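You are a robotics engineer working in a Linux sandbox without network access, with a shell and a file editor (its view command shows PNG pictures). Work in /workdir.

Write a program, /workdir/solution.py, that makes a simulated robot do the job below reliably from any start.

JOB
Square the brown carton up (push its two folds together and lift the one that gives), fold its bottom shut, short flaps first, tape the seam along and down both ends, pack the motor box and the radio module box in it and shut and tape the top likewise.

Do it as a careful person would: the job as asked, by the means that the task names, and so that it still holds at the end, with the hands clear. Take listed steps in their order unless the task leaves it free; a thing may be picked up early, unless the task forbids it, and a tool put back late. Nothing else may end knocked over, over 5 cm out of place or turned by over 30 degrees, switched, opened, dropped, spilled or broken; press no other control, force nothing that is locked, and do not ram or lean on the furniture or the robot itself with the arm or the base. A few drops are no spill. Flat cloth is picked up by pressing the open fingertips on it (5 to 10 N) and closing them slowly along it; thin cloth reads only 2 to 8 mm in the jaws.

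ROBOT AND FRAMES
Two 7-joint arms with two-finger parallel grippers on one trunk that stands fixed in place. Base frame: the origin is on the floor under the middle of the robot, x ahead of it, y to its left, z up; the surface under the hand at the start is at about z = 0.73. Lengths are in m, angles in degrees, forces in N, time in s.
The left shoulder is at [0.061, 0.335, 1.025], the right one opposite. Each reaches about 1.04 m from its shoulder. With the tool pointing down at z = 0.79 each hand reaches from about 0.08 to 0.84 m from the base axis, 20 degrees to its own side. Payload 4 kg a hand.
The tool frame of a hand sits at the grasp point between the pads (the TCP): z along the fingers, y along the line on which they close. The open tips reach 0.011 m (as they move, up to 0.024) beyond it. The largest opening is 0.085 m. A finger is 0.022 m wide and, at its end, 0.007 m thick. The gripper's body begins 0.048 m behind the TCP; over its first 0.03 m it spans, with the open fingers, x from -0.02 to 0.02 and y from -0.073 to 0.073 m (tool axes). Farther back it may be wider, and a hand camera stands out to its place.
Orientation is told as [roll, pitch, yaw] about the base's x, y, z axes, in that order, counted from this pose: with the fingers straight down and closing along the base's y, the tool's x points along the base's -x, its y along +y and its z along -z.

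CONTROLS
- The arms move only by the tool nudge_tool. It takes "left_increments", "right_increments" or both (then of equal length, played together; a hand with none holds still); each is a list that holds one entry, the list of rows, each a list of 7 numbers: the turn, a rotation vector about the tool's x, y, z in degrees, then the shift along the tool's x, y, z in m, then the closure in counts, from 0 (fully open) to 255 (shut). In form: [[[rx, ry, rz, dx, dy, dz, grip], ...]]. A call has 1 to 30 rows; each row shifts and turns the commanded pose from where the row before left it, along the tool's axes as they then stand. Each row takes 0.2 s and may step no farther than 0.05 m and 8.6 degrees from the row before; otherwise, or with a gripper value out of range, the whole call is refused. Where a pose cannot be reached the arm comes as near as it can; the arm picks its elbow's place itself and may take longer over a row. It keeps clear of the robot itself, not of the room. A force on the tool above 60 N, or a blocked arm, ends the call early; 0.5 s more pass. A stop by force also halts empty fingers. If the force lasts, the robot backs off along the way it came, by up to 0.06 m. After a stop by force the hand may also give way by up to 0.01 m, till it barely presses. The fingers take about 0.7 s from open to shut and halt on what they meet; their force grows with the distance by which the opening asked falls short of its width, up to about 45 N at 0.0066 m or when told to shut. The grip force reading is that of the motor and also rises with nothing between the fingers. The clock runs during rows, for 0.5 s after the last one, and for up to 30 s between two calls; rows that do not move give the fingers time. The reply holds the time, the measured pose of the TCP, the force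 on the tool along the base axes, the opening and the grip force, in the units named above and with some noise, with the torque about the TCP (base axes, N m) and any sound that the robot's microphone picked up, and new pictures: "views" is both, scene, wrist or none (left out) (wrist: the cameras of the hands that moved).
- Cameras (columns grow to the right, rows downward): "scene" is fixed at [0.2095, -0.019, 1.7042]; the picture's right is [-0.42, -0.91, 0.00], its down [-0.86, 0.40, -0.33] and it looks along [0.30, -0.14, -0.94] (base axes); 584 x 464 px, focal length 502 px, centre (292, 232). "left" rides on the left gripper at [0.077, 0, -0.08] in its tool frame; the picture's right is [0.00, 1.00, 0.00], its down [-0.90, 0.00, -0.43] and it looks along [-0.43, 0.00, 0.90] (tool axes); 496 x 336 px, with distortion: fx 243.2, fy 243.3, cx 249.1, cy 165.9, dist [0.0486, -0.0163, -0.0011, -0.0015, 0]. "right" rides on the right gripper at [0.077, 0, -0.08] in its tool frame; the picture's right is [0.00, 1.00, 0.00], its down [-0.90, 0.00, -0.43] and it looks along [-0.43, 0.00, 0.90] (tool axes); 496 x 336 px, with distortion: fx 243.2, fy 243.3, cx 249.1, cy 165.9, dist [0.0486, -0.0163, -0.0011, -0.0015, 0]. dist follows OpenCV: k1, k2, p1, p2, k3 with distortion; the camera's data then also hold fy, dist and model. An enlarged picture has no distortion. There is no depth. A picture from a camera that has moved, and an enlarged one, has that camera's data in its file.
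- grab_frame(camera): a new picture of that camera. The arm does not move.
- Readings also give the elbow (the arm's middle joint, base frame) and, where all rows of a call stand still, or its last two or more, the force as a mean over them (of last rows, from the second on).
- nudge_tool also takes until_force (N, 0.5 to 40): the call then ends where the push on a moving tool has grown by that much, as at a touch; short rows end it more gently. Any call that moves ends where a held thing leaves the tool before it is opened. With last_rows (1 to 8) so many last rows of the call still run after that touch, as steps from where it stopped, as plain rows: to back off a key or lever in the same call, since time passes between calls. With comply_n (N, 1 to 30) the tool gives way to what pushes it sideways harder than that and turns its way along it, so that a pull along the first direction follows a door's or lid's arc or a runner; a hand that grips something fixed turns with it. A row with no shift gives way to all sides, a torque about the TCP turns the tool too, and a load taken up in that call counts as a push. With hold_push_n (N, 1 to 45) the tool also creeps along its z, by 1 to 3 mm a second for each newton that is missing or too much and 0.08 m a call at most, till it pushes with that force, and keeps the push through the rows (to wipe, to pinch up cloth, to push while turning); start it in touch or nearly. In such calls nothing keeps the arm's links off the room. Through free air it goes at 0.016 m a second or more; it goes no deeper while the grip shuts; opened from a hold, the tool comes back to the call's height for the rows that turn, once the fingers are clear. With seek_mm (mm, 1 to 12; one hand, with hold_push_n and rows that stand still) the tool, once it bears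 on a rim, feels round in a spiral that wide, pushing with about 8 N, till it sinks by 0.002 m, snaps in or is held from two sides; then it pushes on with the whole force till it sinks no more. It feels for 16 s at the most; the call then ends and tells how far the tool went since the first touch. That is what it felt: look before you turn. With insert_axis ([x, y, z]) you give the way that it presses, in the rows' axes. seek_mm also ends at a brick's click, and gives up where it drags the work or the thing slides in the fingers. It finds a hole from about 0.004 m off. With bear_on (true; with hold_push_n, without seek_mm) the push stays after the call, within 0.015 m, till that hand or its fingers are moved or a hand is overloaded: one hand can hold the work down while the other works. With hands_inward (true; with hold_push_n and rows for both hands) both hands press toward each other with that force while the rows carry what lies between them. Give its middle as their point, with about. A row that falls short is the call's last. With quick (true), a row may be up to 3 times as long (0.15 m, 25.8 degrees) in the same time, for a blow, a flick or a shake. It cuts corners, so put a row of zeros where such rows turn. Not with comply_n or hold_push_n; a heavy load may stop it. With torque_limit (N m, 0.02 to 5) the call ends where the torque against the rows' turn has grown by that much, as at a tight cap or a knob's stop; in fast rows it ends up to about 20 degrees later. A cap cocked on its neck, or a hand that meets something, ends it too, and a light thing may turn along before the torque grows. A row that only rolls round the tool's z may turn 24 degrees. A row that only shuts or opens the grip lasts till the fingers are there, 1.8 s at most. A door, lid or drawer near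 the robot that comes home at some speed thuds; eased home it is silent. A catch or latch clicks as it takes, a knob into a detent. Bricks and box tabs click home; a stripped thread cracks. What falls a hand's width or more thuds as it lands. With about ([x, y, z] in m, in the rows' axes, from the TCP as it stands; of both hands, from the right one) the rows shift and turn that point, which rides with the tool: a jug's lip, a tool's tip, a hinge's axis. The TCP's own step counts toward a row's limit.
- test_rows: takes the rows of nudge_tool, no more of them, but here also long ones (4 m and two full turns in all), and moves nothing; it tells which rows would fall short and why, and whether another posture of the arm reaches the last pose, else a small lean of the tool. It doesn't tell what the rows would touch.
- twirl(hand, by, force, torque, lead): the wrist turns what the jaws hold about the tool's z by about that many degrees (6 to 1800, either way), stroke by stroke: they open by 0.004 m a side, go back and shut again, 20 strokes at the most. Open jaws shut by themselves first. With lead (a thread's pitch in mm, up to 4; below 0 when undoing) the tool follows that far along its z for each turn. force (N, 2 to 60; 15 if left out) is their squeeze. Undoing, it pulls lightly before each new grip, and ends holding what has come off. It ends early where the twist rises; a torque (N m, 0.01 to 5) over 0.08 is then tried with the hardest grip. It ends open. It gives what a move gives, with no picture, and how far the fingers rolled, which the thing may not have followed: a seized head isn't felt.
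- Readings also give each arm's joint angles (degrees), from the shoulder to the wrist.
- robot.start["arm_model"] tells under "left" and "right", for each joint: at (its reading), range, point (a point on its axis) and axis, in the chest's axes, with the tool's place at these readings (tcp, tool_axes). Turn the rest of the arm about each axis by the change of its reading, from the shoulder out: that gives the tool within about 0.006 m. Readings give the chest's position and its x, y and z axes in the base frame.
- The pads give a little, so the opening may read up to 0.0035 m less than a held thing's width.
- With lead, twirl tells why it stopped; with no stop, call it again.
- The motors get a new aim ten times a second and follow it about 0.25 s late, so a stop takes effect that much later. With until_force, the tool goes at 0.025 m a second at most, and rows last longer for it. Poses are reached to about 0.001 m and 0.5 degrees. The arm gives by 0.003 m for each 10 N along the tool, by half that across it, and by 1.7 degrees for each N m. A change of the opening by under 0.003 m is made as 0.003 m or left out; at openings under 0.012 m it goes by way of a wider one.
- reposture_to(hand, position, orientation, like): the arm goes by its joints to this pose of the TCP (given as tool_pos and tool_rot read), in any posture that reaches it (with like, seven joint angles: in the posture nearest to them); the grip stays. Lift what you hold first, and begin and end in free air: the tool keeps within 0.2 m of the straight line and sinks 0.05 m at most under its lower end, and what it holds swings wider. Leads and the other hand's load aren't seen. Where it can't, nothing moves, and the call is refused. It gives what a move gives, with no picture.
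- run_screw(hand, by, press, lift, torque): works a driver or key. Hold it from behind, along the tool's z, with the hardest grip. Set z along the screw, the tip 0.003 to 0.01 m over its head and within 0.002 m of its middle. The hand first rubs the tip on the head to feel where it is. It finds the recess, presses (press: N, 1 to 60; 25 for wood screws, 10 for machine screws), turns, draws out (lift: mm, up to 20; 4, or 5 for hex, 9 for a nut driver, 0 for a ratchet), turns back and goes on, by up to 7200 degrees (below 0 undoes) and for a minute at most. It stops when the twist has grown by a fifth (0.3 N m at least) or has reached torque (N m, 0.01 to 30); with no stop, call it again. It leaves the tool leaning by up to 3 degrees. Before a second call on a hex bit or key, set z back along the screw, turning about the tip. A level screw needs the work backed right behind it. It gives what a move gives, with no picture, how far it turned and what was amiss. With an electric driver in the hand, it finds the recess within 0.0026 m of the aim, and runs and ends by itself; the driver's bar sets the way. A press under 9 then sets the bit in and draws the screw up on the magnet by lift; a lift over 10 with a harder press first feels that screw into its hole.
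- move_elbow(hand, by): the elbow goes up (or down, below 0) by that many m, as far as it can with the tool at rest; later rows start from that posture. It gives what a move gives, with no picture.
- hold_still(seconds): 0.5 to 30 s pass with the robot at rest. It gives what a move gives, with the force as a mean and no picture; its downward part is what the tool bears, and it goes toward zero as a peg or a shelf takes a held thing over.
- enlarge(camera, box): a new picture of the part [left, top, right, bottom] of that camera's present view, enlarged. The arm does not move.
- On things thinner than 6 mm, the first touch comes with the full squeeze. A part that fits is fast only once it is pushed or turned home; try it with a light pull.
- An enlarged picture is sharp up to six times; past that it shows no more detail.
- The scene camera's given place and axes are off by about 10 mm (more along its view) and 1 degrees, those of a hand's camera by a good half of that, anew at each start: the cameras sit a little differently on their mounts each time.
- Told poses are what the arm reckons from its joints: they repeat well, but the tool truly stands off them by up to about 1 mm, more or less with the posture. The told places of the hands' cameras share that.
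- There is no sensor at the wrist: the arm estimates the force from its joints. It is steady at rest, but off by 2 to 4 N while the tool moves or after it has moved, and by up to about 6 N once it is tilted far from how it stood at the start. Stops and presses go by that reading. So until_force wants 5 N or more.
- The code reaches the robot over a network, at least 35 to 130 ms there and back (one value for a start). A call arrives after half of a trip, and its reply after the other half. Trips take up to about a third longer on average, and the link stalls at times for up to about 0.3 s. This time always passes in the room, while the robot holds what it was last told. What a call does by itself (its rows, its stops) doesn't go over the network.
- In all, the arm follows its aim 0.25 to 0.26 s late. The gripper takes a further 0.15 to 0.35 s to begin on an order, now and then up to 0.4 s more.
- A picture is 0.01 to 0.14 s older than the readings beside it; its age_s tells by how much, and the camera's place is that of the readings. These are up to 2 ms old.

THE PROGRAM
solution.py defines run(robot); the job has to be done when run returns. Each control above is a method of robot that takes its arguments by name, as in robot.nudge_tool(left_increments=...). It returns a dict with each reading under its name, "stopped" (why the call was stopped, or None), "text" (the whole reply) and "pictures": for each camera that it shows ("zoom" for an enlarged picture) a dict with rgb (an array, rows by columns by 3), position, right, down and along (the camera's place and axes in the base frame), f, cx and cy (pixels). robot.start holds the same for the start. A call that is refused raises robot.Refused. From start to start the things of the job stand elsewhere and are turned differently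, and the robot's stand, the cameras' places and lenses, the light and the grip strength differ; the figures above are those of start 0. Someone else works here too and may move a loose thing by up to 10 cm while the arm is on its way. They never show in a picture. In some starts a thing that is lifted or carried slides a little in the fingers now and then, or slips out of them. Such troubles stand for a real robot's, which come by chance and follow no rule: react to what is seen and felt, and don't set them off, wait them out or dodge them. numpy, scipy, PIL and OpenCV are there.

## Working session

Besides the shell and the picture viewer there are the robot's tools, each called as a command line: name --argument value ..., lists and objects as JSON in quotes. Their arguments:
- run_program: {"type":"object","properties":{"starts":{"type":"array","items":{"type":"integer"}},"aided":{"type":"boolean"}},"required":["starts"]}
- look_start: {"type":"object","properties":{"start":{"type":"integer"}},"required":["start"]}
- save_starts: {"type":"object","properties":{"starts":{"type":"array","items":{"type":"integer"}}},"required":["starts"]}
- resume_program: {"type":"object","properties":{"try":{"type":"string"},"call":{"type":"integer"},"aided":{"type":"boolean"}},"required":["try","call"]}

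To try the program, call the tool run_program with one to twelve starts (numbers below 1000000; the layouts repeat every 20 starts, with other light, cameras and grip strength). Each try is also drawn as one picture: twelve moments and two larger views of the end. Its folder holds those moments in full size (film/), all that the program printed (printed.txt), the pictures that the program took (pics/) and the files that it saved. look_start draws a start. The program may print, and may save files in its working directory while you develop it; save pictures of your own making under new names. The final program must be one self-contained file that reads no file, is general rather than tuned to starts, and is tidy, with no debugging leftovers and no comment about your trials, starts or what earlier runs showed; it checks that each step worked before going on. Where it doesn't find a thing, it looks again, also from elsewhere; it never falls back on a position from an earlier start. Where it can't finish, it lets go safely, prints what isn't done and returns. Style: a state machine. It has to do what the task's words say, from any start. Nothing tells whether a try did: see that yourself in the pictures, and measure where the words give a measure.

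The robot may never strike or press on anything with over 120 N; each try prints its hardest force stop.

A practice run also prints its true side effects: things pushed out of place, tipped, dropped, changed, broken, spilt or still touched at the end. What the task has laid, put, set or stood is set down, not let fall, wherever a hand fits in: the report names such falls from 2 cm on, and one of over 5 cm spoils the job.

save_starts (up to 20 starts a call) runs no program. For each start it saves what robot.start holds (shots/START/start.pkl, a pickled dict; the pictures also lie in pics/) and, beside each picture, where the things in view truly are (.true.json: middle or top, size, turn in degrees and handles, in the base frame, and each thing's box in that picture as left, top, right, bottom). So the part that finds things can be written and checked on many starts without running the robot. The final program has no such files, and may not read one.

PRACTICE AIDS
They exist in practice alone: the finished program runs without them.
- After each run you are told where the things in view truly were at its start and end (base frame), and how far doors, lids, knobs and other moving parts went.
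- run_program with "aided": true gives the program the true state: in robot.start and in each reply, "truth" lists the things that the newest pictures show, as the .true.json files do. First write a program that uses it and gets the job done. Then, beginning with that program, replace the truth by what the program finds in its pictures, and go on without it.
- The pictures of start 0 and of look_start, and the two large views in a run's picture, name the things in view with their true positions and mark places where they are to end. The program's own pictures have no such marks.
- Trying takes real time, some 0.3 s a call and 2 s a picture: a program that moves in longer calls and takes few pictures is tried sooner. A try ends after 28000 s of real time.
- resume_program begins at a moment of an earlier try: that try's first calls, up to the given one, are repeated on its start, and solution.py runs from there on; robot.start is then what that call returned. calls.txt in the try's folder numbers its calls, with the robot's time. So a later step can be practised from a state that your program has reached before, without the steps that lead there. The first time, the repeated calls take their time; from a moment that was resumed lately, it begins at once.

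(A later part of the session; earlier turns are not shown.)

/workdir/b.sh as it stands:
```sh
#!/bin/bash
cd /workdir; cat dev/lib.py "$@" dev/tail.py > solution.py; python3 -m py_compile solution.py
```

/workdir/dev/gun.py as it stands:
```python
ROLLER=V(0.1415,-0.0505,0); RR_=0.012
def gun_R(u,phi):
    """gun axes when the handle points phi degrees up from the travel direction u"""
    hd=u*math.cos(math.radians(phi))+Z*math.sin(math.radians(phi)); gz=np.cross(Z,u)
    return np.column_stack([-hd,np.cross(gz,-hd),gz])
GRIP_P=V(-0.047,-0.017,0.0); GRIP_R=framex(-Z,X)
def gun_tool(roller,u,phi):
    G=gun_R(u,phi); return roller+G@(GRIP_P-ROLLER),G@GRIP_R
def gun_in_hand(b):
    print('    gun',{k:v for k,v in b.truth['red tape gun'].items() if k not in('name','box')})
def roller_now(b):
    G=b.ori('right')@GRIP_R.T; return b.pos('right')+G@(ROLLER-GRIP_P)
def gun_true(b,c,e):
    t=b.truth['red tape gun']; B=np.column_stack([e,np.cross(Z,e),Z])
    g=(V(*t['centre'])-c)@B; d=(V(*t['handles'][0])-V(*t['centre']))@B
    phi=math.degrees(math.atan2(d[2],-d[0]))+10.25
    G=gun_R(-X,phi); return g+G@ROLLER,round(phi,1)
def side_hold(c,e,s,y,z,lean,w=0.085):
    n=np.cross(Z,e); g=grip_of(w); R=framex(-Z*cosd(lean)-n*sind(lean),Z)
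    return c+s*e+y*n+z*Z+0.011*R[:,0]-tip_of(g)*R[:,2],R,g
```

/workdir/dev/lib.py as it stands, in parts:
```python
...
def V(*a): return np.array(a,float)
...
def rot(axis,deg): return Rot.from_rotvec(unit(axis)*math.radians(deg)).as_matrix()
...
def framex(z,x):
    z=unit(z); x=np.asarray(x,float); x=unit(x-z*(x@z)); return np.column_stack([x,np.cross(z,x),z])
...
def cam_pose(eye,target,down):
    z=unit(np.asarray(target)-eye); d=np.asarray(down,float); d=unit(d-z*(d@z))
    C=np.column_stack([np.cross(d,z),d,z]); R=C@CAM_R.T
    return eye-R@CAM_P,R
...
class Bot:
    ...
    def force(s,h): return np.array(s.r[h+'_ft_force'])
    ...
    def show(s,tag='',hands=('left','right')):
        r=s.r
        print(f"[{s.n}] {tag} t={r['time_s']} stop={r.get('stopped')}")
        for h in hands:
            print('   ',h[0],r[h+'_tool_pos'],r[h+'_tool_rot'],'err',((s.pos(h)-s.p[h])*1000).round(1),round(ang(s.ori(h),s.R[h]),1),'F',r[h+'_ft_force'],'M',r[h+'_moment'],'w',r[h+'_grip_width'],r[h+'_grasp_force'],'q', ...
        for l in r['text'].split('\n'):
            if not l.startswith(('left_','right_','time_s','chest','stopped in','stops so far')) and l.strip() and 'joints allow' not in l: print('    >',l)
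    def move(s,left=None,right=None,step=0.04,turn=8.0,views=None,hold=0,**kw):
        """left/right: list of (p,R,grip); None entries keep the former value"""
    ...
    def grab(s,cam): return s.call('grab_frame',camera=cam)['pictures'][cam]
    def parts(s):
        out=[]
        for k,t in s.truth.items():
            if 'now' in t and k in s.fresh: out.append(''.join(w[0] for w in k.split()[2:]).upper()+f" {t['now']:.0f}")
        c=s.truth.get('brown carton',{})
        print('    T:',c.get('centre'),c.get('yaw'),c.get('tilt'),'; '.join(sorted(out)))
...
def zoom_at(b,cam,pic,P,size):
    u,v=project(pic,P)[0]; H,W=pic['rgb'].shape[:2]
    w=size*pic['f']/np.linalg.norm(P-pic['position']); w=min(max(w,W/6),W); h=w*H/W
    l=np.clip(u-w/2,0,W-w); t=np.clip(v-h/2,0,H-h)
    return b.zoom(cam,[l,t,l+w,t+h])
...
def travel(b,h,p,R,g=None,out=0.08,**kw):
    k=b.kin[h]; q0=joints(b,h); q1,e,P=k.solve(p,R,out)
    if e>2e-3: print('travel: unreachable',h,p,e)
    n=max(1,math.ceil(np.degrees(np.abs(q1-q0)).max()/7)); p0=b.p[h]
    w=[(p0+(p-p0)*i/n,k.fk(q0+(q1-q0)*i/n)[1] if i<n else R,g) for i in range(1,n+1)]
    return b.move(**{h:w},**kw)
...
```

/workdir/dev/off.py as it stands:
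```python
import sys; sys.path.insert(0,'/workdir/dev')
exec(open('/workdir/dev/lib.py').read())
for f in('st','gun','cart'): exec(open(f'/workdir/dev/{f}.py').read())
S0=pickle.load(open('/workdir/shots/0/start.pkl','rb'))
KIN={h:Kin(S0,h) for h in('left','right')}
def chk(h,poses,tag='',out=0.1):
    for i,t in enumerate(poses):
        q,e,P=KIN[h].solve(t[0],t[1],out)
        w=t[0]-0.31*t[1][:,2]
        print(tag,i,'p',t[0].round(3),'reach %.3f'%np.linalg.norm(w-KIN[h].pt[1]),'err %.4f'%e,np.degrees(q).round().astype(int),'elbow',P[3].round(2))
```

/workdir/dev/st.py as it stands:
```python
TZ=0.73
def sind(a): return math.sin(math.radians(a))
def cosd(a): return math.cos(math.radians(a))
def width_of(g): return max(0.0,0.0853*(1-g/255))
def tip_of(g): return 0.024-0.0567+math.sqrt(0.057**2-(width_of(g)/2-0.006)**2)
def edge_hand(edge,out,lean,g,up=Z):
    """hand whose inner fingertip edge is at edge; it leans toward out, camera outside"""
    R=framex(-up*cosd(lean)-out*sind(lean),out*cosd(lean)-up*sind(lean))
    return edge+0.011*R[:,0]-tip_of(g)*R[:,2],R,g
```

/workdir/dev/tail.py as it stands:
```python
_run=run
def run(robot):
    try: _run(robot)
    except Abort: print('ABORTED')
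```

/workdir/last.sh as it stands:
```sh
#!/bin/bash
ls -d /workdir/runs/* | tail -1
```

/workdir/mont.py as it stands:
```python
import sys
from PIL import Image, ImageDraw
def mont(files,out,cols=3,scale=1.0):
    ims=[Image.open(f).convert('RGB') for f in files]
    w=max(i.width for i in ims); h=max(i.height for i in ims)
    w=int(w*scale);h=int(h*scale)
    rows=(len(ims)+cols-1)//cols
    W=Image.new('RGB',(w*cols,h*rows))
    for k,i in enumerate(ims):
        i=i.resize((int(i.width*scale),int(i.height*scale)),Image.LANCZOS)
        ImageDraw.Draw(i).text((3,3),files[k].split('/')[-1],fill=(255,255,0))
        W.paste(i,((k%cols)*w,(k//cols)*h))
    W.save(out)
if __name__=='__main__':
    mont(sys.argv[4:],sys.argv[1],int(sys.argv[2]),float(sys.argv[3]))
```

View /workdir/view/m.png

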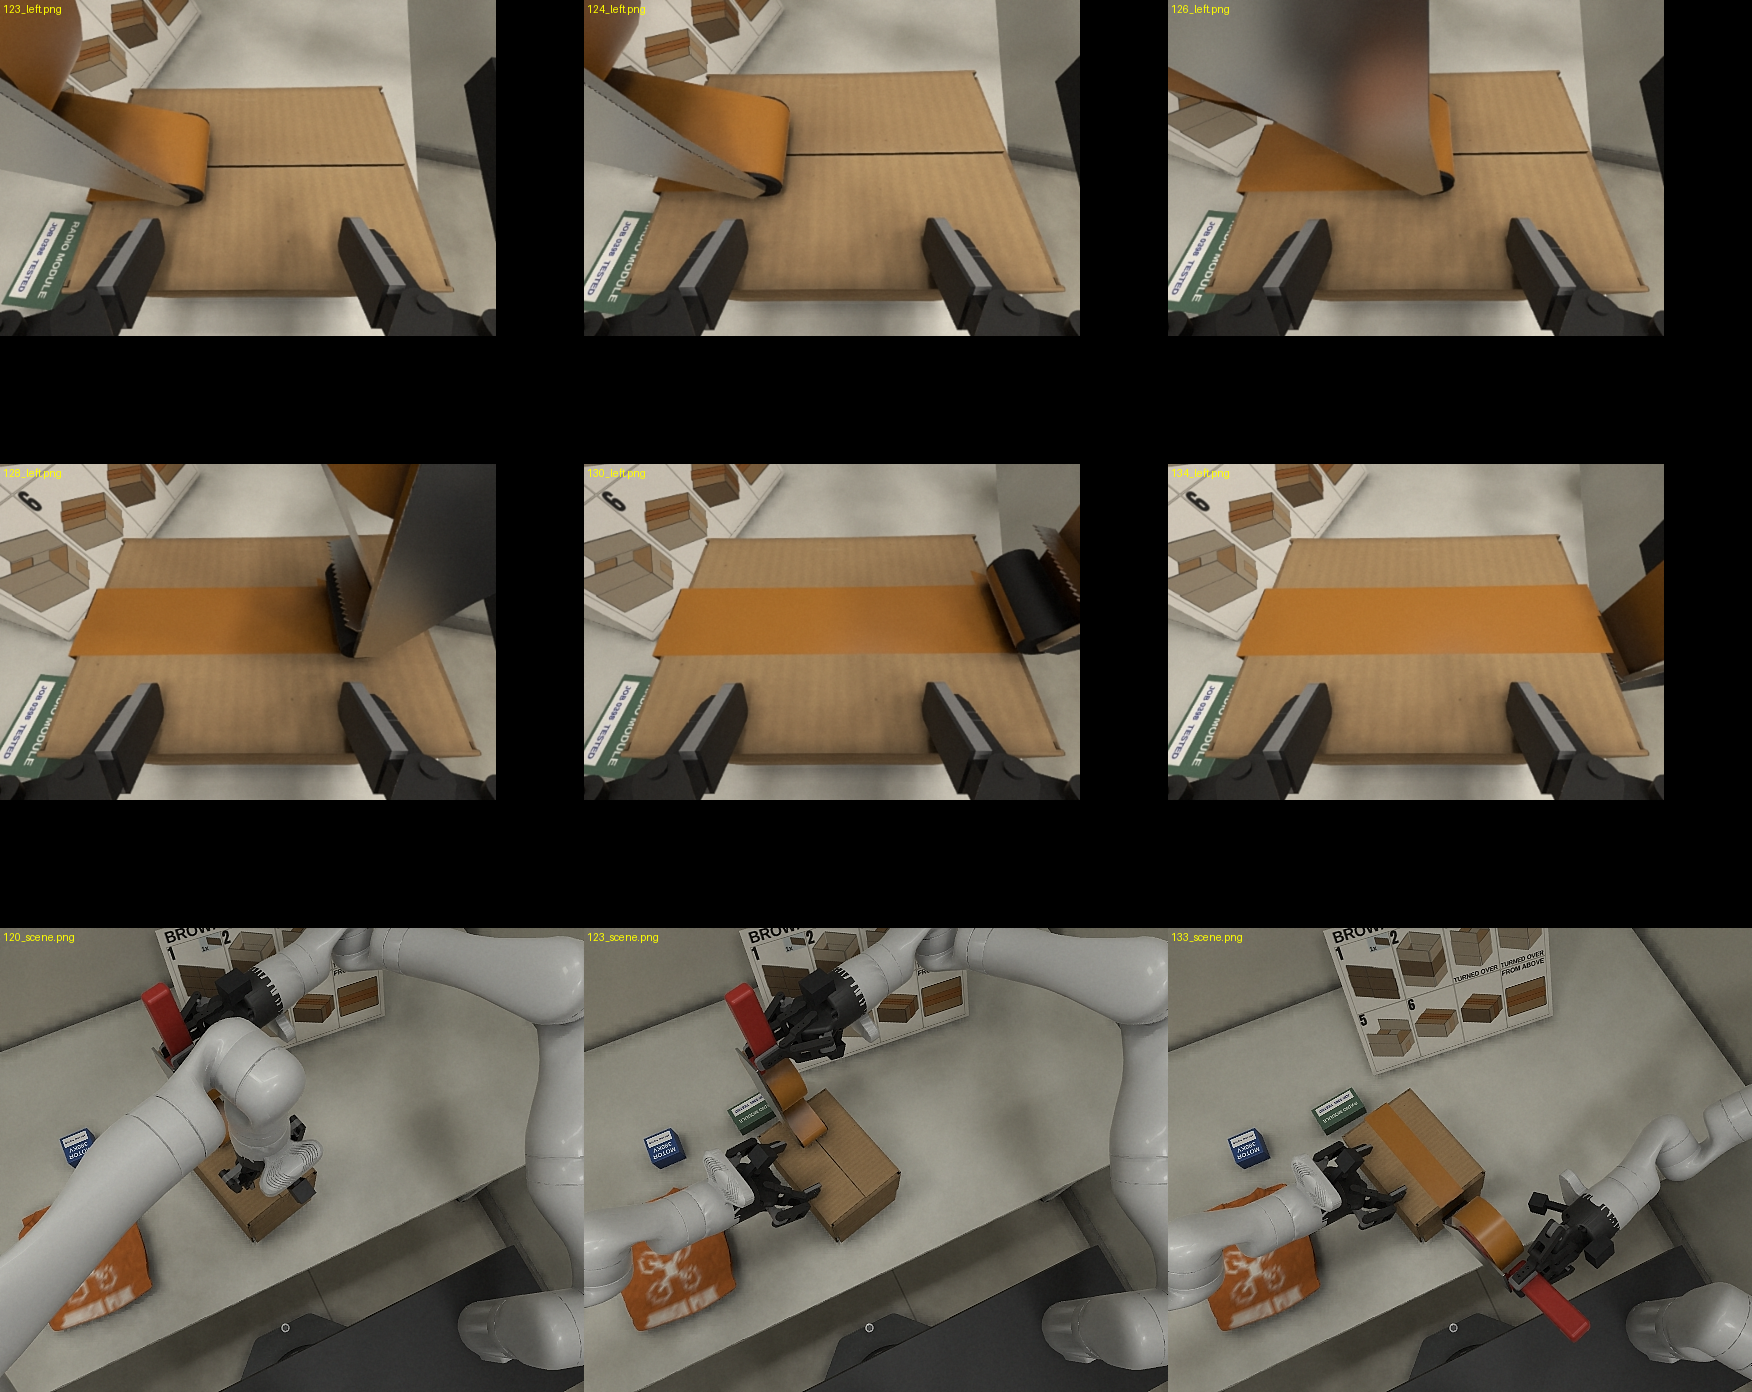

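```bash
cd /workdir; tail -3 runs/027_start0/calls.txt; cat > dev/e13.py <<'EOF'
def run(robot):
    b=Bot(robot); b.g={'left':0,'right':255}
    e=rot(Z,15)@X; n=np.cross(Z,e); c=V(0.491,-0.063,0.899); u=-e; B=np.column_stack([e,n,Z])
    def look(tag):
        r=b.r; print(tag,r['time_s'],'FR',(b.force('right')@B).round(1),'M',(V(*r['right_moment'])@B).round(2),'w',r['right_grip_width'],'roller',(roller_now(b)-c)@B,*gun_true(b,c,e),[l for l in r['text'].split('\n') if 'heard' in l]); b.parts()
    def go(s,z,phi,step=0.005):
        b.move(right=gun_tool(c+s*e+z*Z,u,phi),step=step,turn=3,hold=2,views='scene'); look('%.3f %.3f %d'%(s,z,phi)); zoom_at(b,'left',b.grab('left'),c-0.11*e-0.03*Z,0.16)
    b.move(left=(b.p['left']+0.03*Z+0.1*n,))
    p,R=cam_pose(c-0.125*e+0.25*n+0.03*Z,c-0.11*e-0.03*Z,-Z)
    b.move(left=(p,R))
    go(-0.1203,-0.054,25); go(-0.114,-0.054,25); go(-0.114,-0.054,40); go(-0.114,-0.054,50); go(-0.115,-0.054,60); go(-0.12,-0.056,70); go(-0.15,-0.06,70)
    b.move(right=gun_tool(c-0.17*e+0.05*Z-0.1*n,u,70),views='scene'); look('away'); zoom_at(b,'left',b.grab('left'),c-0.11*e-0.03*Z,0.16)
EOF
./b.sh dev/st.py dev/gun.py dev/cart.py dev/e13.py
```

```text
92 272.4 s nudge_tool
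93 275.0 s nudge_tool
94 275.2 s grab_frame
```

resume_program --try "027_start0" --call 94 --aided true

```text
start 0: the program ran to its end; ended at 302 s after 26 calls; force stops 0; side effects: tape gun is still touched; picture: runs/028_start0/film.png
truly, at the start (base frame, m): brown carton middle [0.425, -0.204, 0.732], turned -88.0 degrees; motor box middle [0.496, 0.079, 0.75], turned 68.0 degrees; brown carton inside top [0.383, -0.205, 0.803], turned -88.0 degrees; radio module box middle [0.693, 0.027, 0.746], turned 99.0 degrees; brown carton back wall middle [0.429, -0.344, 0.741], turned to 178.0 degrees (shut 90.0, open 0.0); brown carton back top flap middle [0.513, -0.342, 0.741], turned to 0.0 degrees (shut 90.0, open 0.0); brown carton front top flap middle [0.509, -0.202, 0.732], turned to 0.0 degrees (shut 90.0, open 0.0); brown carton back bottom flap middle [0.345, -0.346, 0.741], turned to 0.0 degrees (shut 90.0, open 0.0); brown carton left wall middle [0.424, -0.174, 0.738], turned to 2.0 degrees (shut 90.0, open 0.0); brown carton left top flap middle [0.504, -0.172, 0.738], turned to 0.0 degrees (shut 90.0, open 0.0); folded orange t-shirt middle [0.49, 0.268, 0.761], turned -89.0 degrees; brown carton front bottom flap middle [0.341, -0.206, 0.732], turned to 0.0 degrees (shut 90.0, open 0.0); brown carton left bottom flap middle [0.345, -0.176, 0.738], turned to 0.0 degrees (shut 90.0, open 0.0); carton leaflet middle [0.827, -0.284, 0.863], turned -94.0 degrees; red tape gun middle [0.511, -0.629, 0.759], turned 0.0 degrees
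truly, at the end (base frame, m): brown carton middle [0.49, 0.0, 0.849], turned -164.0 degrees; motor box middle [0.69, 0.218, 0.75], turned 90.0 degrees; brown carton inside top [0.51, -0.069, 0.891], turned -164.0 degrees; radio module box middle [0.693, 0.027, 0.746], turned 99.0 degrees; red tape gun middle [0.352, -0.204, 1.101], turned 15.0 degrees; brown carton right wall middle [0.411, -0.097, 0.849], turned to 89.1 degrees (shut 90.0, open 0.0); brown carton right bottom flap middle [0.445, -0.088, 0.893], turned to 89.7 degrees (shut 90.0, open 0.0); brown carton front bottom flap middle [0.5, -0.034, 0.897], turned to 90.0 degrees (shut 90.0, open 0.0); brown carton front top flap middle [0.49, -0.001, 0.765], turned to 1.2 degrees (shut 90.0, open 0.0); brown carton right top flap middle [0.411, -0.097, 0.769], turned to 0.1 degrees (shut 90.0, open 0.0); brown carton back bottom flap middle [0.518, -0.104, 0.897], turned to 89.8 degrees (shut 90.0, open 0.0); brown carton left bottom flap middle [0.572, -0.051, 0.893], turned to 89.7 degrees (shut 90.0, open 0.0); brown carton back wall middle [0.527, -0.139, 0.849], turned to 90.9 degrees (shut 90.0, open 0.0); folded orange t-shirt middle [0.489, 0.27, 0.761], turned -90.0 degrees
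truly, parts that move: brown carton back wall turns from 90 (shut) to 0 (open) degrees: 178 at the start, 90.9 to 178 on the way, 90.9 at the end; brown carton back top flap turns from 90 (shut) to 0 (open) degrees: 0 at the start, 0 to 0 on the way, 0 at the end; brown carton front top flap turns from 90 (shut) to 0 (open) degrees: 0 at the start, -0.9 to 1.2 on the way, 1.2 at the end; brown carton back bottom flap turns from 90 (shut) to 0 (open) degrees: 0 at the start, 0 to 90.1 on the way, 89.8 at the end; brown carton left wall turns from 90 (shut) to 0 (open) degrees: 2 at the start, 2 to 89.1 on the way, 89.1 at the end; brown carton left top flap turns from 90 (shut) to 0 (open) degrees: 0 at the start, 0 to 0 on the way, 0 at the end; brown carton front bottom flap turns from 90 (shut) to 0 (open) degrees: 0 at the start, 0 to 90.1 on the way, 90 at the end; brown carton left bottom flap turns from 90 (shut) to 0 (open) degrees: 0 at the start, 0 to 89.7 on the way, 89.7 at the end
-0.120 -0.054 25 284.0 FR [ 0.8 -0.9 -3.9] M [-0.11 -0.02  0.09] w 0.0221 roller [-0.1203 -0.0019 -0.0548] [-0.1209 -0.001  -0.0534] 24.9 []
    T: [0.475, -0.004, 0.849] -165.0 90 BBF 90; BW 91; FBF 90; FTF 1; LBF 90; LW 89; RBF 90; RTF 0; RW 89
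-0.114 -0.054 25 285.7 FR [ 0.   0.1 -4.3] M [-0.18 -0.08 -0.09] w 0.0221 roller [-0.1133 -0.002  -0.0537] [-0.1126 -0.0009 -0.0513] 24.3 []
    T: [0.478, -0.003, 0.849] -165.0 90 BBF 90; BW 91; FBF 90; FTF 1; LBF 90; RBF 90; RTF 0; RW 89
-0.114 -0.054 40 289.0 FR [ 0.7  0.  -4.5] M [-0.1  -0.11 -0.06] w 0.0221 roller [-0.1135 -0.0018 -0.0548] [-0.1134 -0.0009 -0.0535] 39.9 []
    T: [0.479, -0.003, 0.849] -165.0 90 BBF 90; BW 91; FBF 90; FTF 1; LBF 90; RBF 90; RTF 0; RW 89
-0.114 -0.054 50 291.8 FR [ 0.9  0.3 -3.1] M [-0.15 -0.05  0.06] w 0.0221 roller [-0.1131 -0.0017 -0.0537] [-0.1135 -0.0011 -0.0528] 49.9 []
    T: [0.479, -0.003, 0.849] -165.0 90 BBF 90; BW 91; FBF 90; FTF 1; LBF 90; RBF 90; RTF 0; RW 89
-0.115 -0.054 60 294.5 FR [ 0.3 -0.3 -3.9] M [-0.03 -0.   -0.08] w 0.0221 roller [-0.1148 -0.0018 -0.0544] [-0.1141 -0.0012 -0.0526] 59.6 []
    T: [0.483, -0.002, 0.849] -164.0 90 BBF 90; BW 91; FBF 90; FTF 1; LBF 90; RBF 90; RTF 0; RW 89
-0.120 -0.056 70 297.0 FR [-0.1 -0.6 -4. ] M [ 0.03 -0.06  0.01] w 0.0221 roller [-0.1198 -0.0016 -0.0558] [-0.1185 -0.0009 -0.0542] 69.6 []
    T: [0.49, 0.0, 0.849] -164.0 90 BBF 90; FBF 90; FTF 1; LBF 90; RBF 90; RTF 0; RW 89
-0.150 -0.060 70 299.8 FR [ 1.8  0.1 -5.2] M [ 0.25 -0.2   0.21] w 0.0221 roller [-0.1498 -0.0017 -0.0601] [-0.1485 -0.0011 -0.0592] 69.6 []
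    T: [0.49, 0.0, 0.849] -164.0 90 BBF 90; BW 91; FBF 90; FTF 1; LBF 90; RBF 90; RTF 0; RW 89
away 301.7 FR [ 0.8  1.  -5.6] M [ 0.33 -0.13 -0.04] w 0.0221 roller [-0.1707 -0.1007  0.0499] [-0.1689 -0.1002  0.0508] 69.6 ['heard: snap']
    T: [0.49, 0.0, 0.849] -164.0 90 BBF 90; BW 91; FBF 90; FTF 1; LBF 90; RBF 90; RTF 0; RW 89
```

```bash
cd /workdir; python3 mont.py view/m.png 4 0.9 runs/028_start0/pics/*zoom.png $(ls runs/028_start0/pics/*left.png | tail -2) $(ls runs/028_start0/pics/*scene.png | tail -2)
```

```text
(no output)
```

View /workdir/view/m.png

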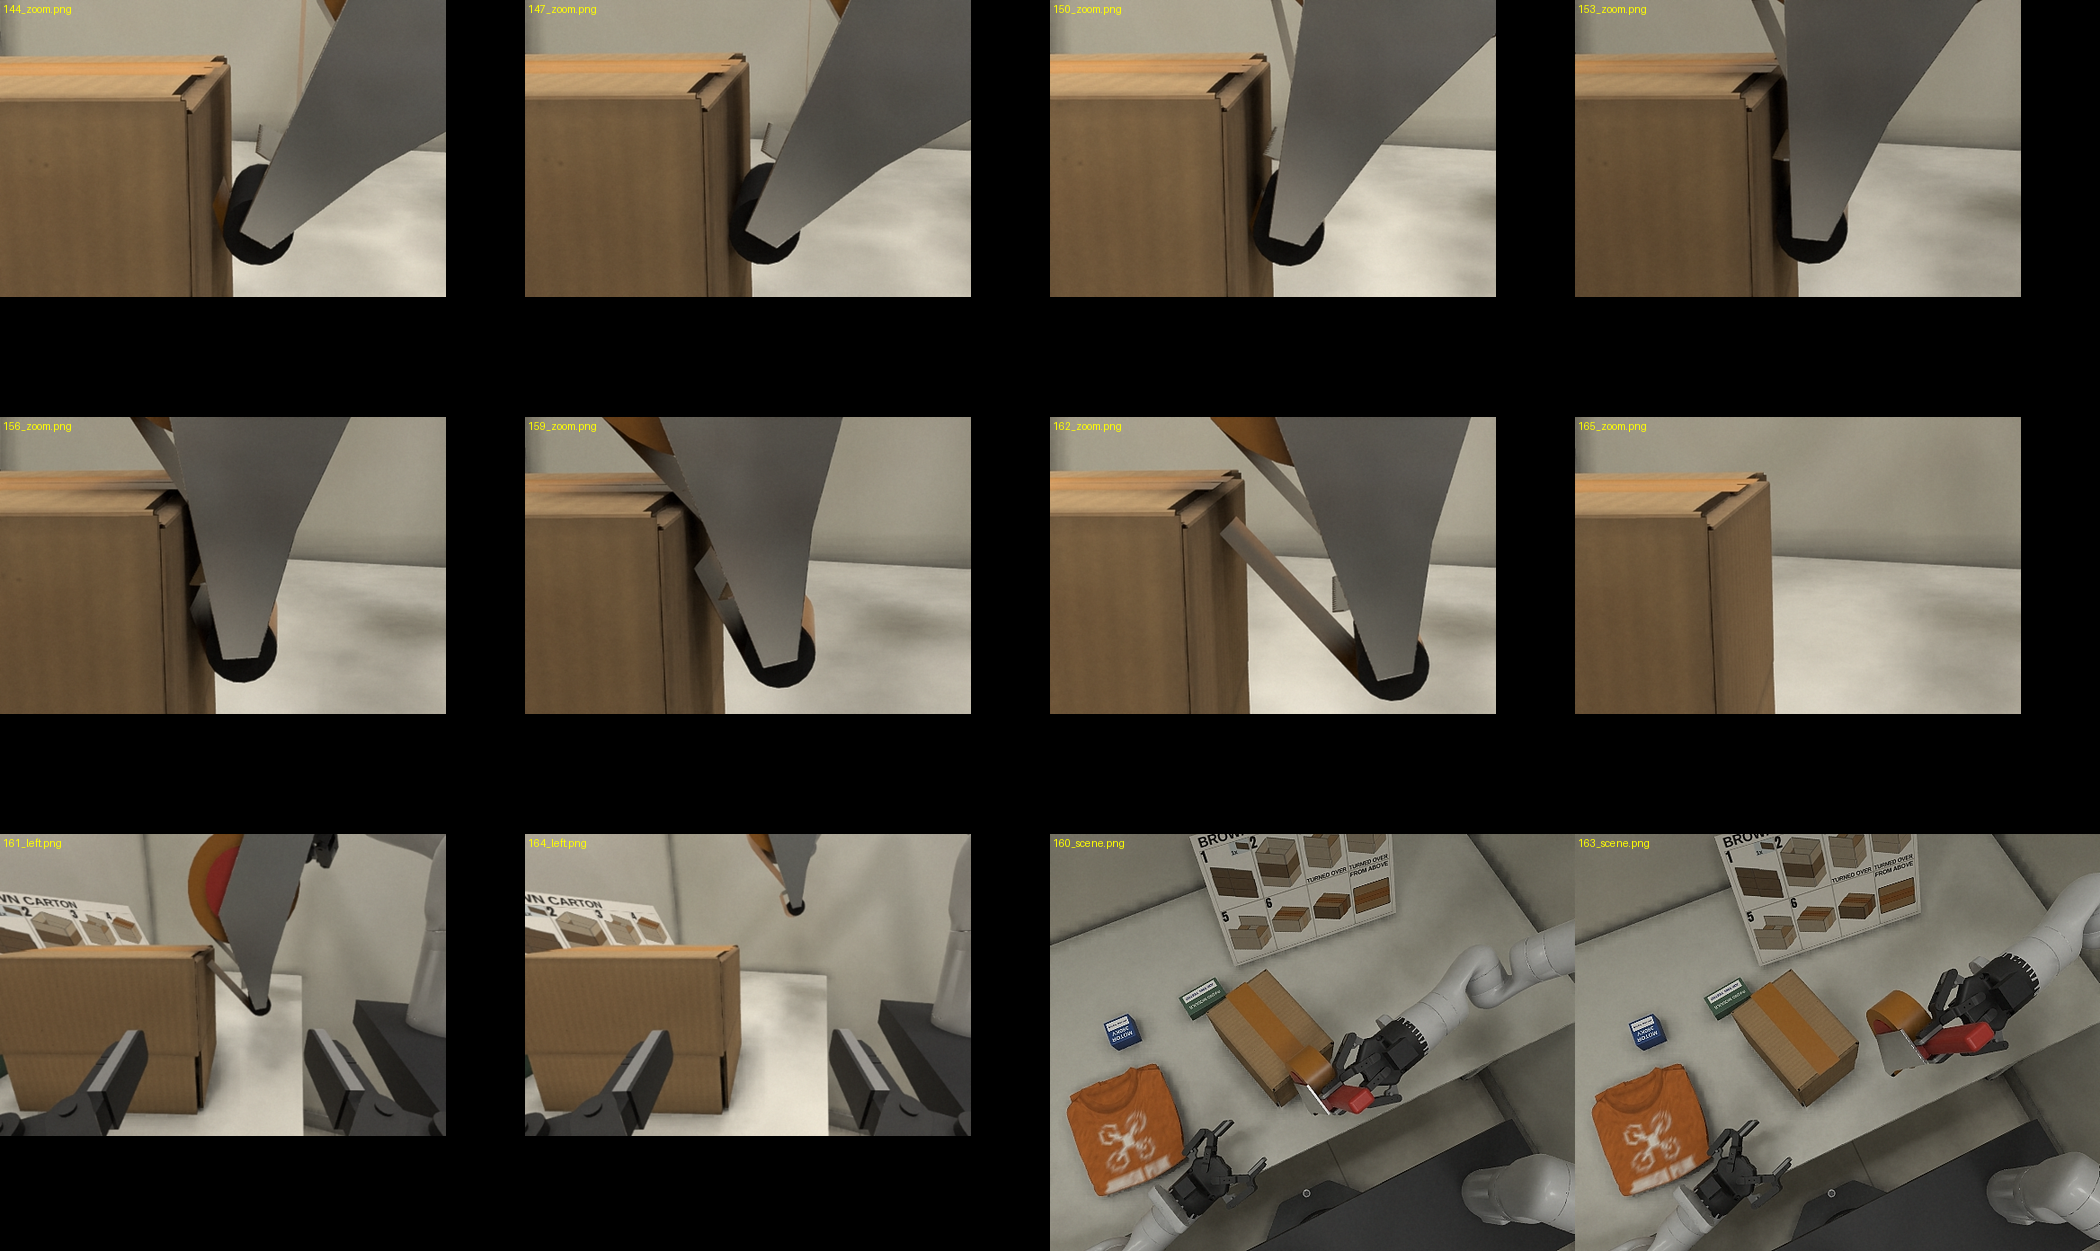

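```bash
cd /workdir; tail -10 runs/027_start0/calls.txt; cat > dev/e13.py <<'EOF'
def run(robot):
    b=Bot(robot); b.g={'left':0,'right':255}
    e=rot(Z,15)@X; n=np.cross(Z,e); c=V(0.491,-0.063,0.899); u=-e; B=np.column_stack([e,n,Z])
    def look(tag):
        r=b.r; print(tag,r['time_s'],'FR',(b.force('right')@B).round(1),'M',(V(*r['right_moment'])@B).round(2),'w',r['right_grip_width'],'roller',(roller_now(b)-c)@B,*gun_true(b,c,e),b.truth['brown carton']['centre'],[l for l in r['text'].split('\n') if 'heard' in l])
    def go(s,z,phi,step=0.005,pic=False):
        b.move(right=gun_tool(c+s*e+z*Z,u,phi),step=step,turn=3,hold=2,views='scene'); look('%.3f %.3f %d'%(s,z,phi))
        if pic: zoom_at(b,'left',b.grab('left'),c-0.11*e-0.03*Z,0.16)
    go(-0.1,0.007,35); go(-0.108,0.003,30); go(-0.111,-0.005,25); go(-0.111,-0.03,25); go(-0.111,-0.06,25)
    for phi in(35,45,50,55,60): go(-0.111,-0.06,phi)
    b.move(left=(b.p['left']+0.03*Z+0.1*n,))
    p,R=cam_pose(c-0.16*e+0.25*n+0.03*Z,c-0.11*e-0.03*Z,-Z)
    b.move(left=(p,R))
    for s in(-0.116,-0.125,-0.135,-0.145,-0.155,-0.165,-0.18,-0.2): go(s,-0.06,55,pic=True)
EOF
./b.sh dev/st.py dev/gun.py dev/cart.py dev/e13.py
```

```text
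85 254.4 s nudge_tool
86 254.5 s grab_frame
87 261.0 s nudge_tool
88 261.1 s grab_frame
89 267.2 s nudge_tool
90 267.3 s grab_frame
91 269.8 s nudge_tool
92 272.4 s nudge_tool
93 275.0 s nudge_tool
94 275.2 s grab_frame
```

resume_program --try "027_start0" --call 90 --aided true

```text
start 0: the program ran to its end; ended at 291 s after 12 calls; force stops 0; side effects: tape gun is still touched; picture: runs/029_start0/film.png
truly, at the start (base frame, m): brown carton middle [0.425, -0.204, 0.732], turned -88.0 degrees; motor box middle [0.496, 0.079, 0.75], turned 68.0 degrees; brown carton inside top [0.383, -0.205, 0.803], turned -88.0 degrees; radio module box middle [0.693, 0.027, 0.746], turned 99.0 degrees; brown carton back wall middle [0.429, -0.344, 0.741], turned to 178.0 degrees (shut 90.0, open 0.0); brown carton back top flap middle [0.513, -0.342, 0.741], turned to 0.0 degrees (shut 90.0, open 0.0); brown carton front top flap middle [0.509, -0.202, 0.732], turned to 0.0 degrees (shut 90.0, open 0.0); brown carton back bottom flap middle [0.345, -0.346, 0.741], turned to 0.0 degrees (shut 90.0, open 0.0); brown carton left wall middle [0.424, -0.174, 0.738], turned to 2.0 degrees (shut 90.0, open 0.0); brown carton left top flap middle [0.504, -0.172, 0.738], turned to 0.0 degrees (shut 90.0, open 0.0); folded orange t-shirt middle [0.49, 0.268, 0.761], turned -89.0 degrees; brown carton front bottom flap middle [0.341, -0.206, 0.732], turned to 0.0 degrees (shut 90.0, open 0.0); brown carton left bottom flap middle [0.345, -0.176, 0.738], turned to 0.0 degrees (shut 90.0, open 0.0); carton leaflet middle [0.827, -0.284, 0.863], turned -94.0 degrees; red tape gun middle [0.511, -0.629, 0.759], turned 0.0 degrees
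truly, at the end (base frame, m): brown carton middle [0.467, 0.033, 0.849], turned -152.0 degrees; motor box middle [0.69, 0.218, 0.75], turned 90.0 degrees; brown carton inside top [0.5, -0.031, 0.891], turned -152.0 degrees; radio module box middle [0.693, 0.027, 0.746], turned 99.0 degrees; red tape gun middle [0.357, -0.1, 0.989], turned 11.0 degrees; brown carton front bottom flap middle [0.483, 0.001, 0.897], turned to 90.1 degrees (shut 90.0, open 0.0); brown carton right bottom flap middle [0.441, -0.063, 0.893], turned to 89.7 degrees (shut 90.0, open 0.0); brown carton front top flap middle [0.467, 0.032, 0.765], turned to 1.0 degrees (shut 90.0, open 0.0); brown carton right wall middle [0.41, -0.079, 0.849], turned to 89.1 degrees (shut 90.0, open 0.0); brown carton left bottom flap middle [0.558, 0.0, 0.893], turned to 89.7 degrees (shut 90.0, open 0.0); brown carton back bottom flap middle [0.516, -0.064, 0.897], turned to 89.8 degrees (shut 90.0, open 0.0); brown carton right top flap middle [0.41, -0.079, 0.769], turned to 0.1 degrees (shut 90.0, open 0.0); brown carton left wall middle [0.59, 0.016, 0.849], turned to 89.1 degrees (shut 90.0, open 0.0); brown carton back wall middle [0.532, -0.095, 0.849], turned to 90.9 degrees (shut 90.0, open 0.0); folded orange t-shirt middle [0.489, 0.27, 0.761], turned -90.0 degrees
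truly, parts that move: brown carton back wall turns from 90 (shut) to 0 (open) degrees: 178 at the start, 90.9 to 178 on the way, 90.9 at the end; brown carton back top flap turns from 90 (shut) to 0 (open) degrees: 0 at the start, 0 to 0 on the way, 0 at the end; brown carton front top flap turns from 90 (shut) to 0 (open) degrees: 0 at the start, -0.9 to 1 on the way, 1 at the end; brown carton back bottom flap turns from 90 (shut) to 0 (open) degrees: 0 at the start, 0 to 90.1 on the way, 89.8 at the end; brown carton left wall turns from 90 (shut) to 0 (open) degrees: 2 at the start, 2 to 89.1 on the way, 89.1 at the end; brown carton left top flap turns from 90 (shut) to 0 (open) degrees: 0 at the start, 0 to 0 on the way, 0 at the end; brown carton front bottom flap turns from 90 (shut) to 0 (open) degrees: 0 at the start, 0 to 90.1 on the way, 90.1 at the end; brown carton left bottom flap turns from 90 (shut) to 0 (open) degrees: 0 at the start, 0 to 89.7 on the way, 89.7 at the end
-0.100 0.007 35 269.0 FR [1.  0.  1.3] M [ 0.02 -0.76  0.29] w 0.0221 roller [-0.0967  0.0004  0.0099] [-0.0966  0.0005  0.0122] 33.3 [0.472, 0.007, 0.849] []
-0.108 0.003 30 271.2 FR [-2.9  0.6  0.9] M [-0.07 -0.25  0.16] w 0.0221 roller [-0.1096  0.0017  0.0028] [-0.1095  0.0008  0.0055] 29.4 [0.472, 0.007, 0.849] []
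-0.111 -0.005 25 273.3 FR [-4.4  0.3  4.9] M [ 0.23 -0.97  0.21] w 0.0221 roller [-0.1109  0.0026  0.0014] [-0.1106  0.0013  0.0033] 23.0 [0.473, 0.007, 0.849] []
-0.111 -0.030 25 275.3 FR [ 0.7 -1.5 -4.9] M [ 0.25 -0.13  0.11] w 0.0221 roller [-0.1108 -0.     -0.0306] [-0.1139 -0.0012 -0.0306] 25.5 [0.475, 0.008, 0.849] ['heard: rip']
-0.111 -0.060 25 277.6 FR [ 2.4  0.6 -4. ] M [ 0.1  -0.1   0.57] w 0.0221 roller [-0.1106  0.0002 -0.0601] [-0.1139 -0.0012 -0.0606] 25.5 [0.475, 0.008, 0.849] []
-0.111 -0.060 35 280.0 FR [ 2.  -1.3 -4.7] M [ 0.16 -0.17  0.23] w 0.0221 roller [-0.1103  0.0006 -0.0596] [-0.1132 -0.0003 -0.0587] 35.1 [0.475, 0.008, 0.849] []
-0.111 -0.060 45 282.5 FR [-0.1  0.  -4.7] M [ 0.01 -0.04 -0.25] w 0.0221 roller [-0.11   -0.0001 -0.06  ] [-0.1128 -0.0004 -0.0592] 45.4 [0.475, 0.008, 0.849] []
-0.111 -0.060 50 284.3 FR [-0.7 -1.  -4.7] M [ 0.1   0.05 -0.08] w 0.0221 roller [-0.1111  0.0006 -0.06  ] [-0.113  -0.0004 -0.0581] 50.2 [0.475, 0.008, 0.849] ['heard: snap']
-0.111 -0.060 55 286.2 FR [-2.8 -0.5 -3.6] M [0.11 0.05 0.04] w 0.0221 roller [-0.1133  0.0018 -0.0589] [-0.1155 -0.0001 -0.0571] 55.4 [0.475, 0.008, 0.849] []
-0.111 -0.060 60 288.0 FR [-7.1  0.1  0.7] M [0.09 0.59 0.18] w 0.0221 roller [-0.1188  0.004  -0.058 ] [-0.1211  0.0015 -0.0564] 61.4 [0.475, 0.008, 0.849] []
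    SHORT: ['left hand out of reach, approached as far as the arm can: row 4 (row 4: joint 4 at its end (1 is at the shoulder); short by 0.021 m and 6.0 degrees)']
[12] short t=290.9 stop=None
    l [0.3919, 0.0752, 0.9025] [-5.1, 75.7, 104.8] err [0. 0. 0.] 0.0 F [0.6, 2.4, 0.2] M [0.11, 0.06, -0.34] w 0.0848 0.0 q [-53, 99, -79, 145, -22, -27, 124]
    r [0.3206, -0.1087, 1.0191] [-89.8, -59.9, -165.2] err [-0.2 -0.1  0.1] 0.1 F [0.9, 0.1, -3.7] M [-0.05, -0.07, 0.1] w 0.0221 44.7 q [-45, 56, -47, 124, -50, 63, 0]
    > left hand out of reach, approached as far as the arm can: row 4 (row 4: joint 4 at its end (1 is at the shoulder); short by 0.021 m and 6.0 degrees)
ABORTED
```

```bash
cd /workdir; cat > dev/e13.py <<'EOF'
def run(robot):
    b=Bot(robot); b.g={'left':0,'right':255}
    e=rot(Z,15)@X; n=np.cross(Z,e); c=V(0.494,-0.062,0.899); u=-e; B=np.column_stack([e,n,Z])
    b.move(right=[gun_tool(c-0.14*e-0.06*Z,u,50),gun_tool(c-0.14*e+0.05*Z-0.15*n,u,70)],views='scene'); b.show('away',['right'])
    zoom_at(b,'scene',b.grab('scene'),c-0.1*e,0.25)
    b.move(left=(b.p['left']+0.12*Z+0.05*n,))
    for s in(-1,1):
        p,R=cam_pose(c+s*0.24*e+0.1*n+0.12*Z,c+s*0.1*e-0.04*Z,(-s*e-n))
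        travel(b,'left',p+0.1*Z,R); b.move(left=(p,))
        zoom_at(b,'left',b.grab('left'),c+s*0.1*e-0.04*Z,0.22)
        b.move(left=(p+0.1*Z,))
EOF
./b.sh dev/st.py dev/gun.py dev/cart.py dev/e13.py
cat > /tmp/a.py <<'EOF'
exec(open('/workdir/dev/off.py').read())
e=rot(Z,15)@X; n=np.cross(Z,e); c=V(0.491,-0.062,0.899); u=-e
for s in(-1,1):
    p,R=cam_pose(c+s*0.24*e+0.1*n+0.12*Z,c+s*0.1*e-0.04*Z,(-s*e-n)); chk('left',[(p,R),(p+0.1*Z,R)]); print(R, (p-c)@np.column_stack([e,n,Z]))
EOF
python3 /tmp/a.py; tail -5 runs/029_start0/calls.txt
```

```text
 0 p [ 0.324 -0.07   0.972] reach 0.480 err 0.0000 [ 61  21 -11 100  32  54 123] elbow [0.14 0.2  1.42]
 1 p [ 0.324 -0.07   1.072] reach 0.536 err 0.0000 [ 59  16 -14  88  27  69 132] elbow [0.12 0.24 1.43]
[[-0.7795  0.4924  0.3873]
 [ 0.521   0.8528 -0.0355]
 [-0.3478  0.1741 -0.9213]] [-0.1632  0.0349  0.0731]
 0 p [0.64  0.014 0.972] reach 0.759 err 0.0815 [ 18  72  73   2 -98 117 -97] elbow [0.45 0.22 1.15]
 1 p [0.64  0.014 1.072] reach 0.796 err 0.2032 [  11   66   82    2 -117  117 -109] elbow [0.44 0.27 1.19]
[[ 0.4145  0.8528 -0.3176]
 [ 0.841  -0.4924 -0.2244]
 [-0.3478 -0.1741 -0.9213]] [0.1632 0.0349 0.0731]
98 284.3 s nudge_tool
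99 286.2 s nudge_tool
100 288.0 s nudge_tool
101 289.2 s nudge_tool
102 290.9 s nudge_tool
```

```bash
cd /workdir; cat >> dev/cart.py <<'EOF'
def end_view(b,h,c,e,s):
    p=c+s*0.17*e+0.04*Z; R=framex(-Z,s*e)
    travel(b,h,p+0.06*Z,R,0); b.move(**{h:(p,)})
    zoom_at(b,h,b.grab(h),c+s*0.1*e-0.04*Z,0.25)
    b.move(**{h:(p+0.06*Z,)})
EOF
cat > dev/e13.py <<'EOF'
def run(robot):
    b=Bot(robot); b.g={'left':0,'right':255}
    e=rot(Z,15)@X; n=np.cross(Z,e); c=V(0.494,-0.062,0.899); u=-e; B=np.column_stack([e,n,Z])
    b.move(right=[gun_tool(c-0.14*e-0.06*Z,u,50),gun_tool(c-0.14*e+0.05*Z-0.05*n,u,70),gun_tool(c-0.0*e+0.05*Z-0.25*n,u,70)],views='scene'); b.show('away',['right'])
    b.move(left=(b.p['left']+0.12*Z+0.05*n,))
    for s in(-1,1): end_view(b,'left',c,e,s)
EOF
./b.sh dev/st.py dev/gun.py dev/cart.py dev/e13.py
```

```text
(no output)
```

resume_program --try "029_start0" --call 98 --aided true

```text
start 0: the program ran to its end; ended at 305 s after 9 calls; force stops 0; side effects: tape gun is still touched; picture: runs/030_start0/film.png
truly, at the start (base frame, m): brown carton middle [0.425, -0.204, 0.732], turned -88.0 degrees; motor box middle [0.496, 0.079, 0.75], turned 68.0 degrees; brown carton inside top [0.383, -0.205, 0.803], turned -88.0 degrees; radio module box middle [0.693, 0.027, 0.746], turned 99.0 degrees; brown carton back wall middle [0.429, -0.344, 0.741], turned to 178.0 degrees (shut 90.0, open 0.0); brown carton back top flap middle [0.513, -0.342, 0.741], turned to 0.0 degrees (shut 90.0, open 0.0); brown carton front top flap middle [0.509, -0.202, 0.732], turned to 0.0 degrees (shut 90.0, open 0.0); brown carton back bottom flap middle [0.345, -0.346, 0.741], turned to 0.0 degrees (shut 90.0, open 0.0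); brown carton left wall middle [0.424, -0.174, 0.738], turned to 2.0 degrees (shut 90.0, open 0.0); brown carton left top flap middle [0.504, -0.172, 0.738], turned to 0.0 degrees (shut 90.0, open 0.0); folded orange t-shirt middle [0.49, 0.268, 0.761], turned -89.0 degrees; brown carton front bottom flap middle [0.341, -0.206, 0.732], turned to 0.0 degrees (shut 90.0, open 0.0); brown carton left bottom flap middle [0.345, -0.176, 0.738], turned to 0.0 degrees (shut 90.0, open 0.0); carton leaflet middle [0.827, -0.284, 0.863], turned -94.0 degrees; red tape gun middle [0.511, -0.629, 0.759], turned 0.0 degrees
truly, at the end (base frame, m): brown carton middle [0.473, 0.011, 0.849], turned -164.0 degrees; motor box middle [0.69, 0.218, 0.75], turned 90.0 degrees; brown carton inside top [0.493, -0.058, 0.891], turned -164.0 degrees; radio module box middle [0.693, 0.027, 0.746], turned 99.0 degrees; red tape gun middle [0.558, -0.304, 1.103], turned 10.0 degrees; brown carton left bottom flap middle [0.555, -0.04, 0.893], turned to 89.7 degrees (shut 90.0, open 0.0); brown carton back bottom flap middle [0.501, -0.093, 0.897], turned to 89.8 degrees (shut 90.0, open 0.0); brown carton front bottom flap middle [0.483, -0.023, 0.897], turned to 90.1 degrees (shut 90.0, open 0.0); brown carton back wall middle [0.51, -0.128, 0.849], turned to 90.9 degrees (shut 90.0, open 0.0); brown carton right bottom flap middle [0.428, -0.077, 0.893], turned to 89.7 degrees (shut 90.0, open 0.0); brown carton back top flap middle [0.51, -0.127, 0.765], turned to 0.9 degrees (shut 90.0, open 0.0); brown carton front top flap middle [0.473, 0.01, 0.765], turned to 1.2 degrees (shut 90.0, open 0.0); brown carton right wall middle [0.394, -0.086, 0.849], turned to 89.1 degrees (shut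 90.0, open 0.0); brown carton right top flap middle [0.394, -0.086, 0.769], turned to 0.1 degrees (shut 90.0, open 0.0); carton leaflet middle [0.827, -0.284, 0.863], turned -94.0 degrees; folded orange t-shirt middle [0.489, 0.27, 0.761], turned -90.0 degrees
truly, parts that move: brown carton back wall turns from 90 (shut) to 0 (open) degrees: 178 at the start, 90.9 to 178 on the way, 90.9 at the end; brown carton back top flap turns from 90 (shut) to 0 (open) degrees: 0 at the start, 0 to 0.9 on the way, 0.9 at the end; brown carton front top flap turns from 90 (shut) to 0 (open) degrees: 0 at the start, -0.8 to 1.2 on the way, 1.2 at the end; brown carton back bottom flap turns from 90 (shut) to 0 (open) degrees: 0 at the start, 0 to 89.9 on the way, 89.8 at the end; brown carton left wall turns from 90 (shut) to 0 (open) degrees: 2 at the start, 2 to 89.1 on the way, 89.1 at the end; brown carton left top flap turns from 90 (shut) to 0 (open) degrees: 0 at the start, 0 to 0 on the way, 0 at the end; brown carton front bottom flap turns from 90 (shut) to 0 (open) degrees: 0 at the start, 0 to 90.1 on the way, 90.1 at the end; brown carton left bottom flap turns from 90 (shut) to 0 (open) degrees: 0 at the start, 0 to 89.7 on the way, 89.7 at the end
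[1] away t=287.5 stop=None
    r [0.5274, -0.3115, 1.1383] [-89.7, -69.7, -164.9] err [0.6 0.5 0.7] 0.5 F [1.3, 0.3, -4.0] M [-0.05, -0.12, 0.06] w 0.0221 44.5 q [-44, 59, -42, 62, -44, 109, -48]
travel: unreachable left [ 0.6582 -0.018   0.999 ] 0.04039717724495683
    SHORT: ['left hand out of reach, approached as far as the arm can: row 2 (row 2: joint 4 at its end (1 is at the shoulder); short by 0.008 m and 2.0 degrees)']
[9] short t=304.8 stop=None
    l [0.6478, -0.0215, 0.9884] [1.2, -0.6, -165.8] err [0. 0. 0.] 0.0 F [-0.5, 1.6, 0.5] M [-0.27, -0.25, 0.01] w 0.0848 0.0 q [30, 67, 4, 2, -5, 110, -44]
    r [0.5276, -0.3113, 1.1385] [-89.6, -69.7, -165.1] err [0.8 0.7 0.9] 0.4 F [0.7, 0.0, -5.2] M [0.33, -0.12, -0.03] w 0.0221 44.9 q [-44, 59, -42, 62, -44, 109, -48]
    > left hand out of reach, approached as far as the arm can: row 2 (row 2: joint 4 at its end (1 is at the shoulder); short by 0.008 m and 2.0 degrees)
ABORTED
```

```bash
cd /workdir; R=$(./last.sh); python3 mont.py view/m.png 4 0.9 $R/pics/*zoom.png $R/pics/*left.png
```

```text
(no output)
```

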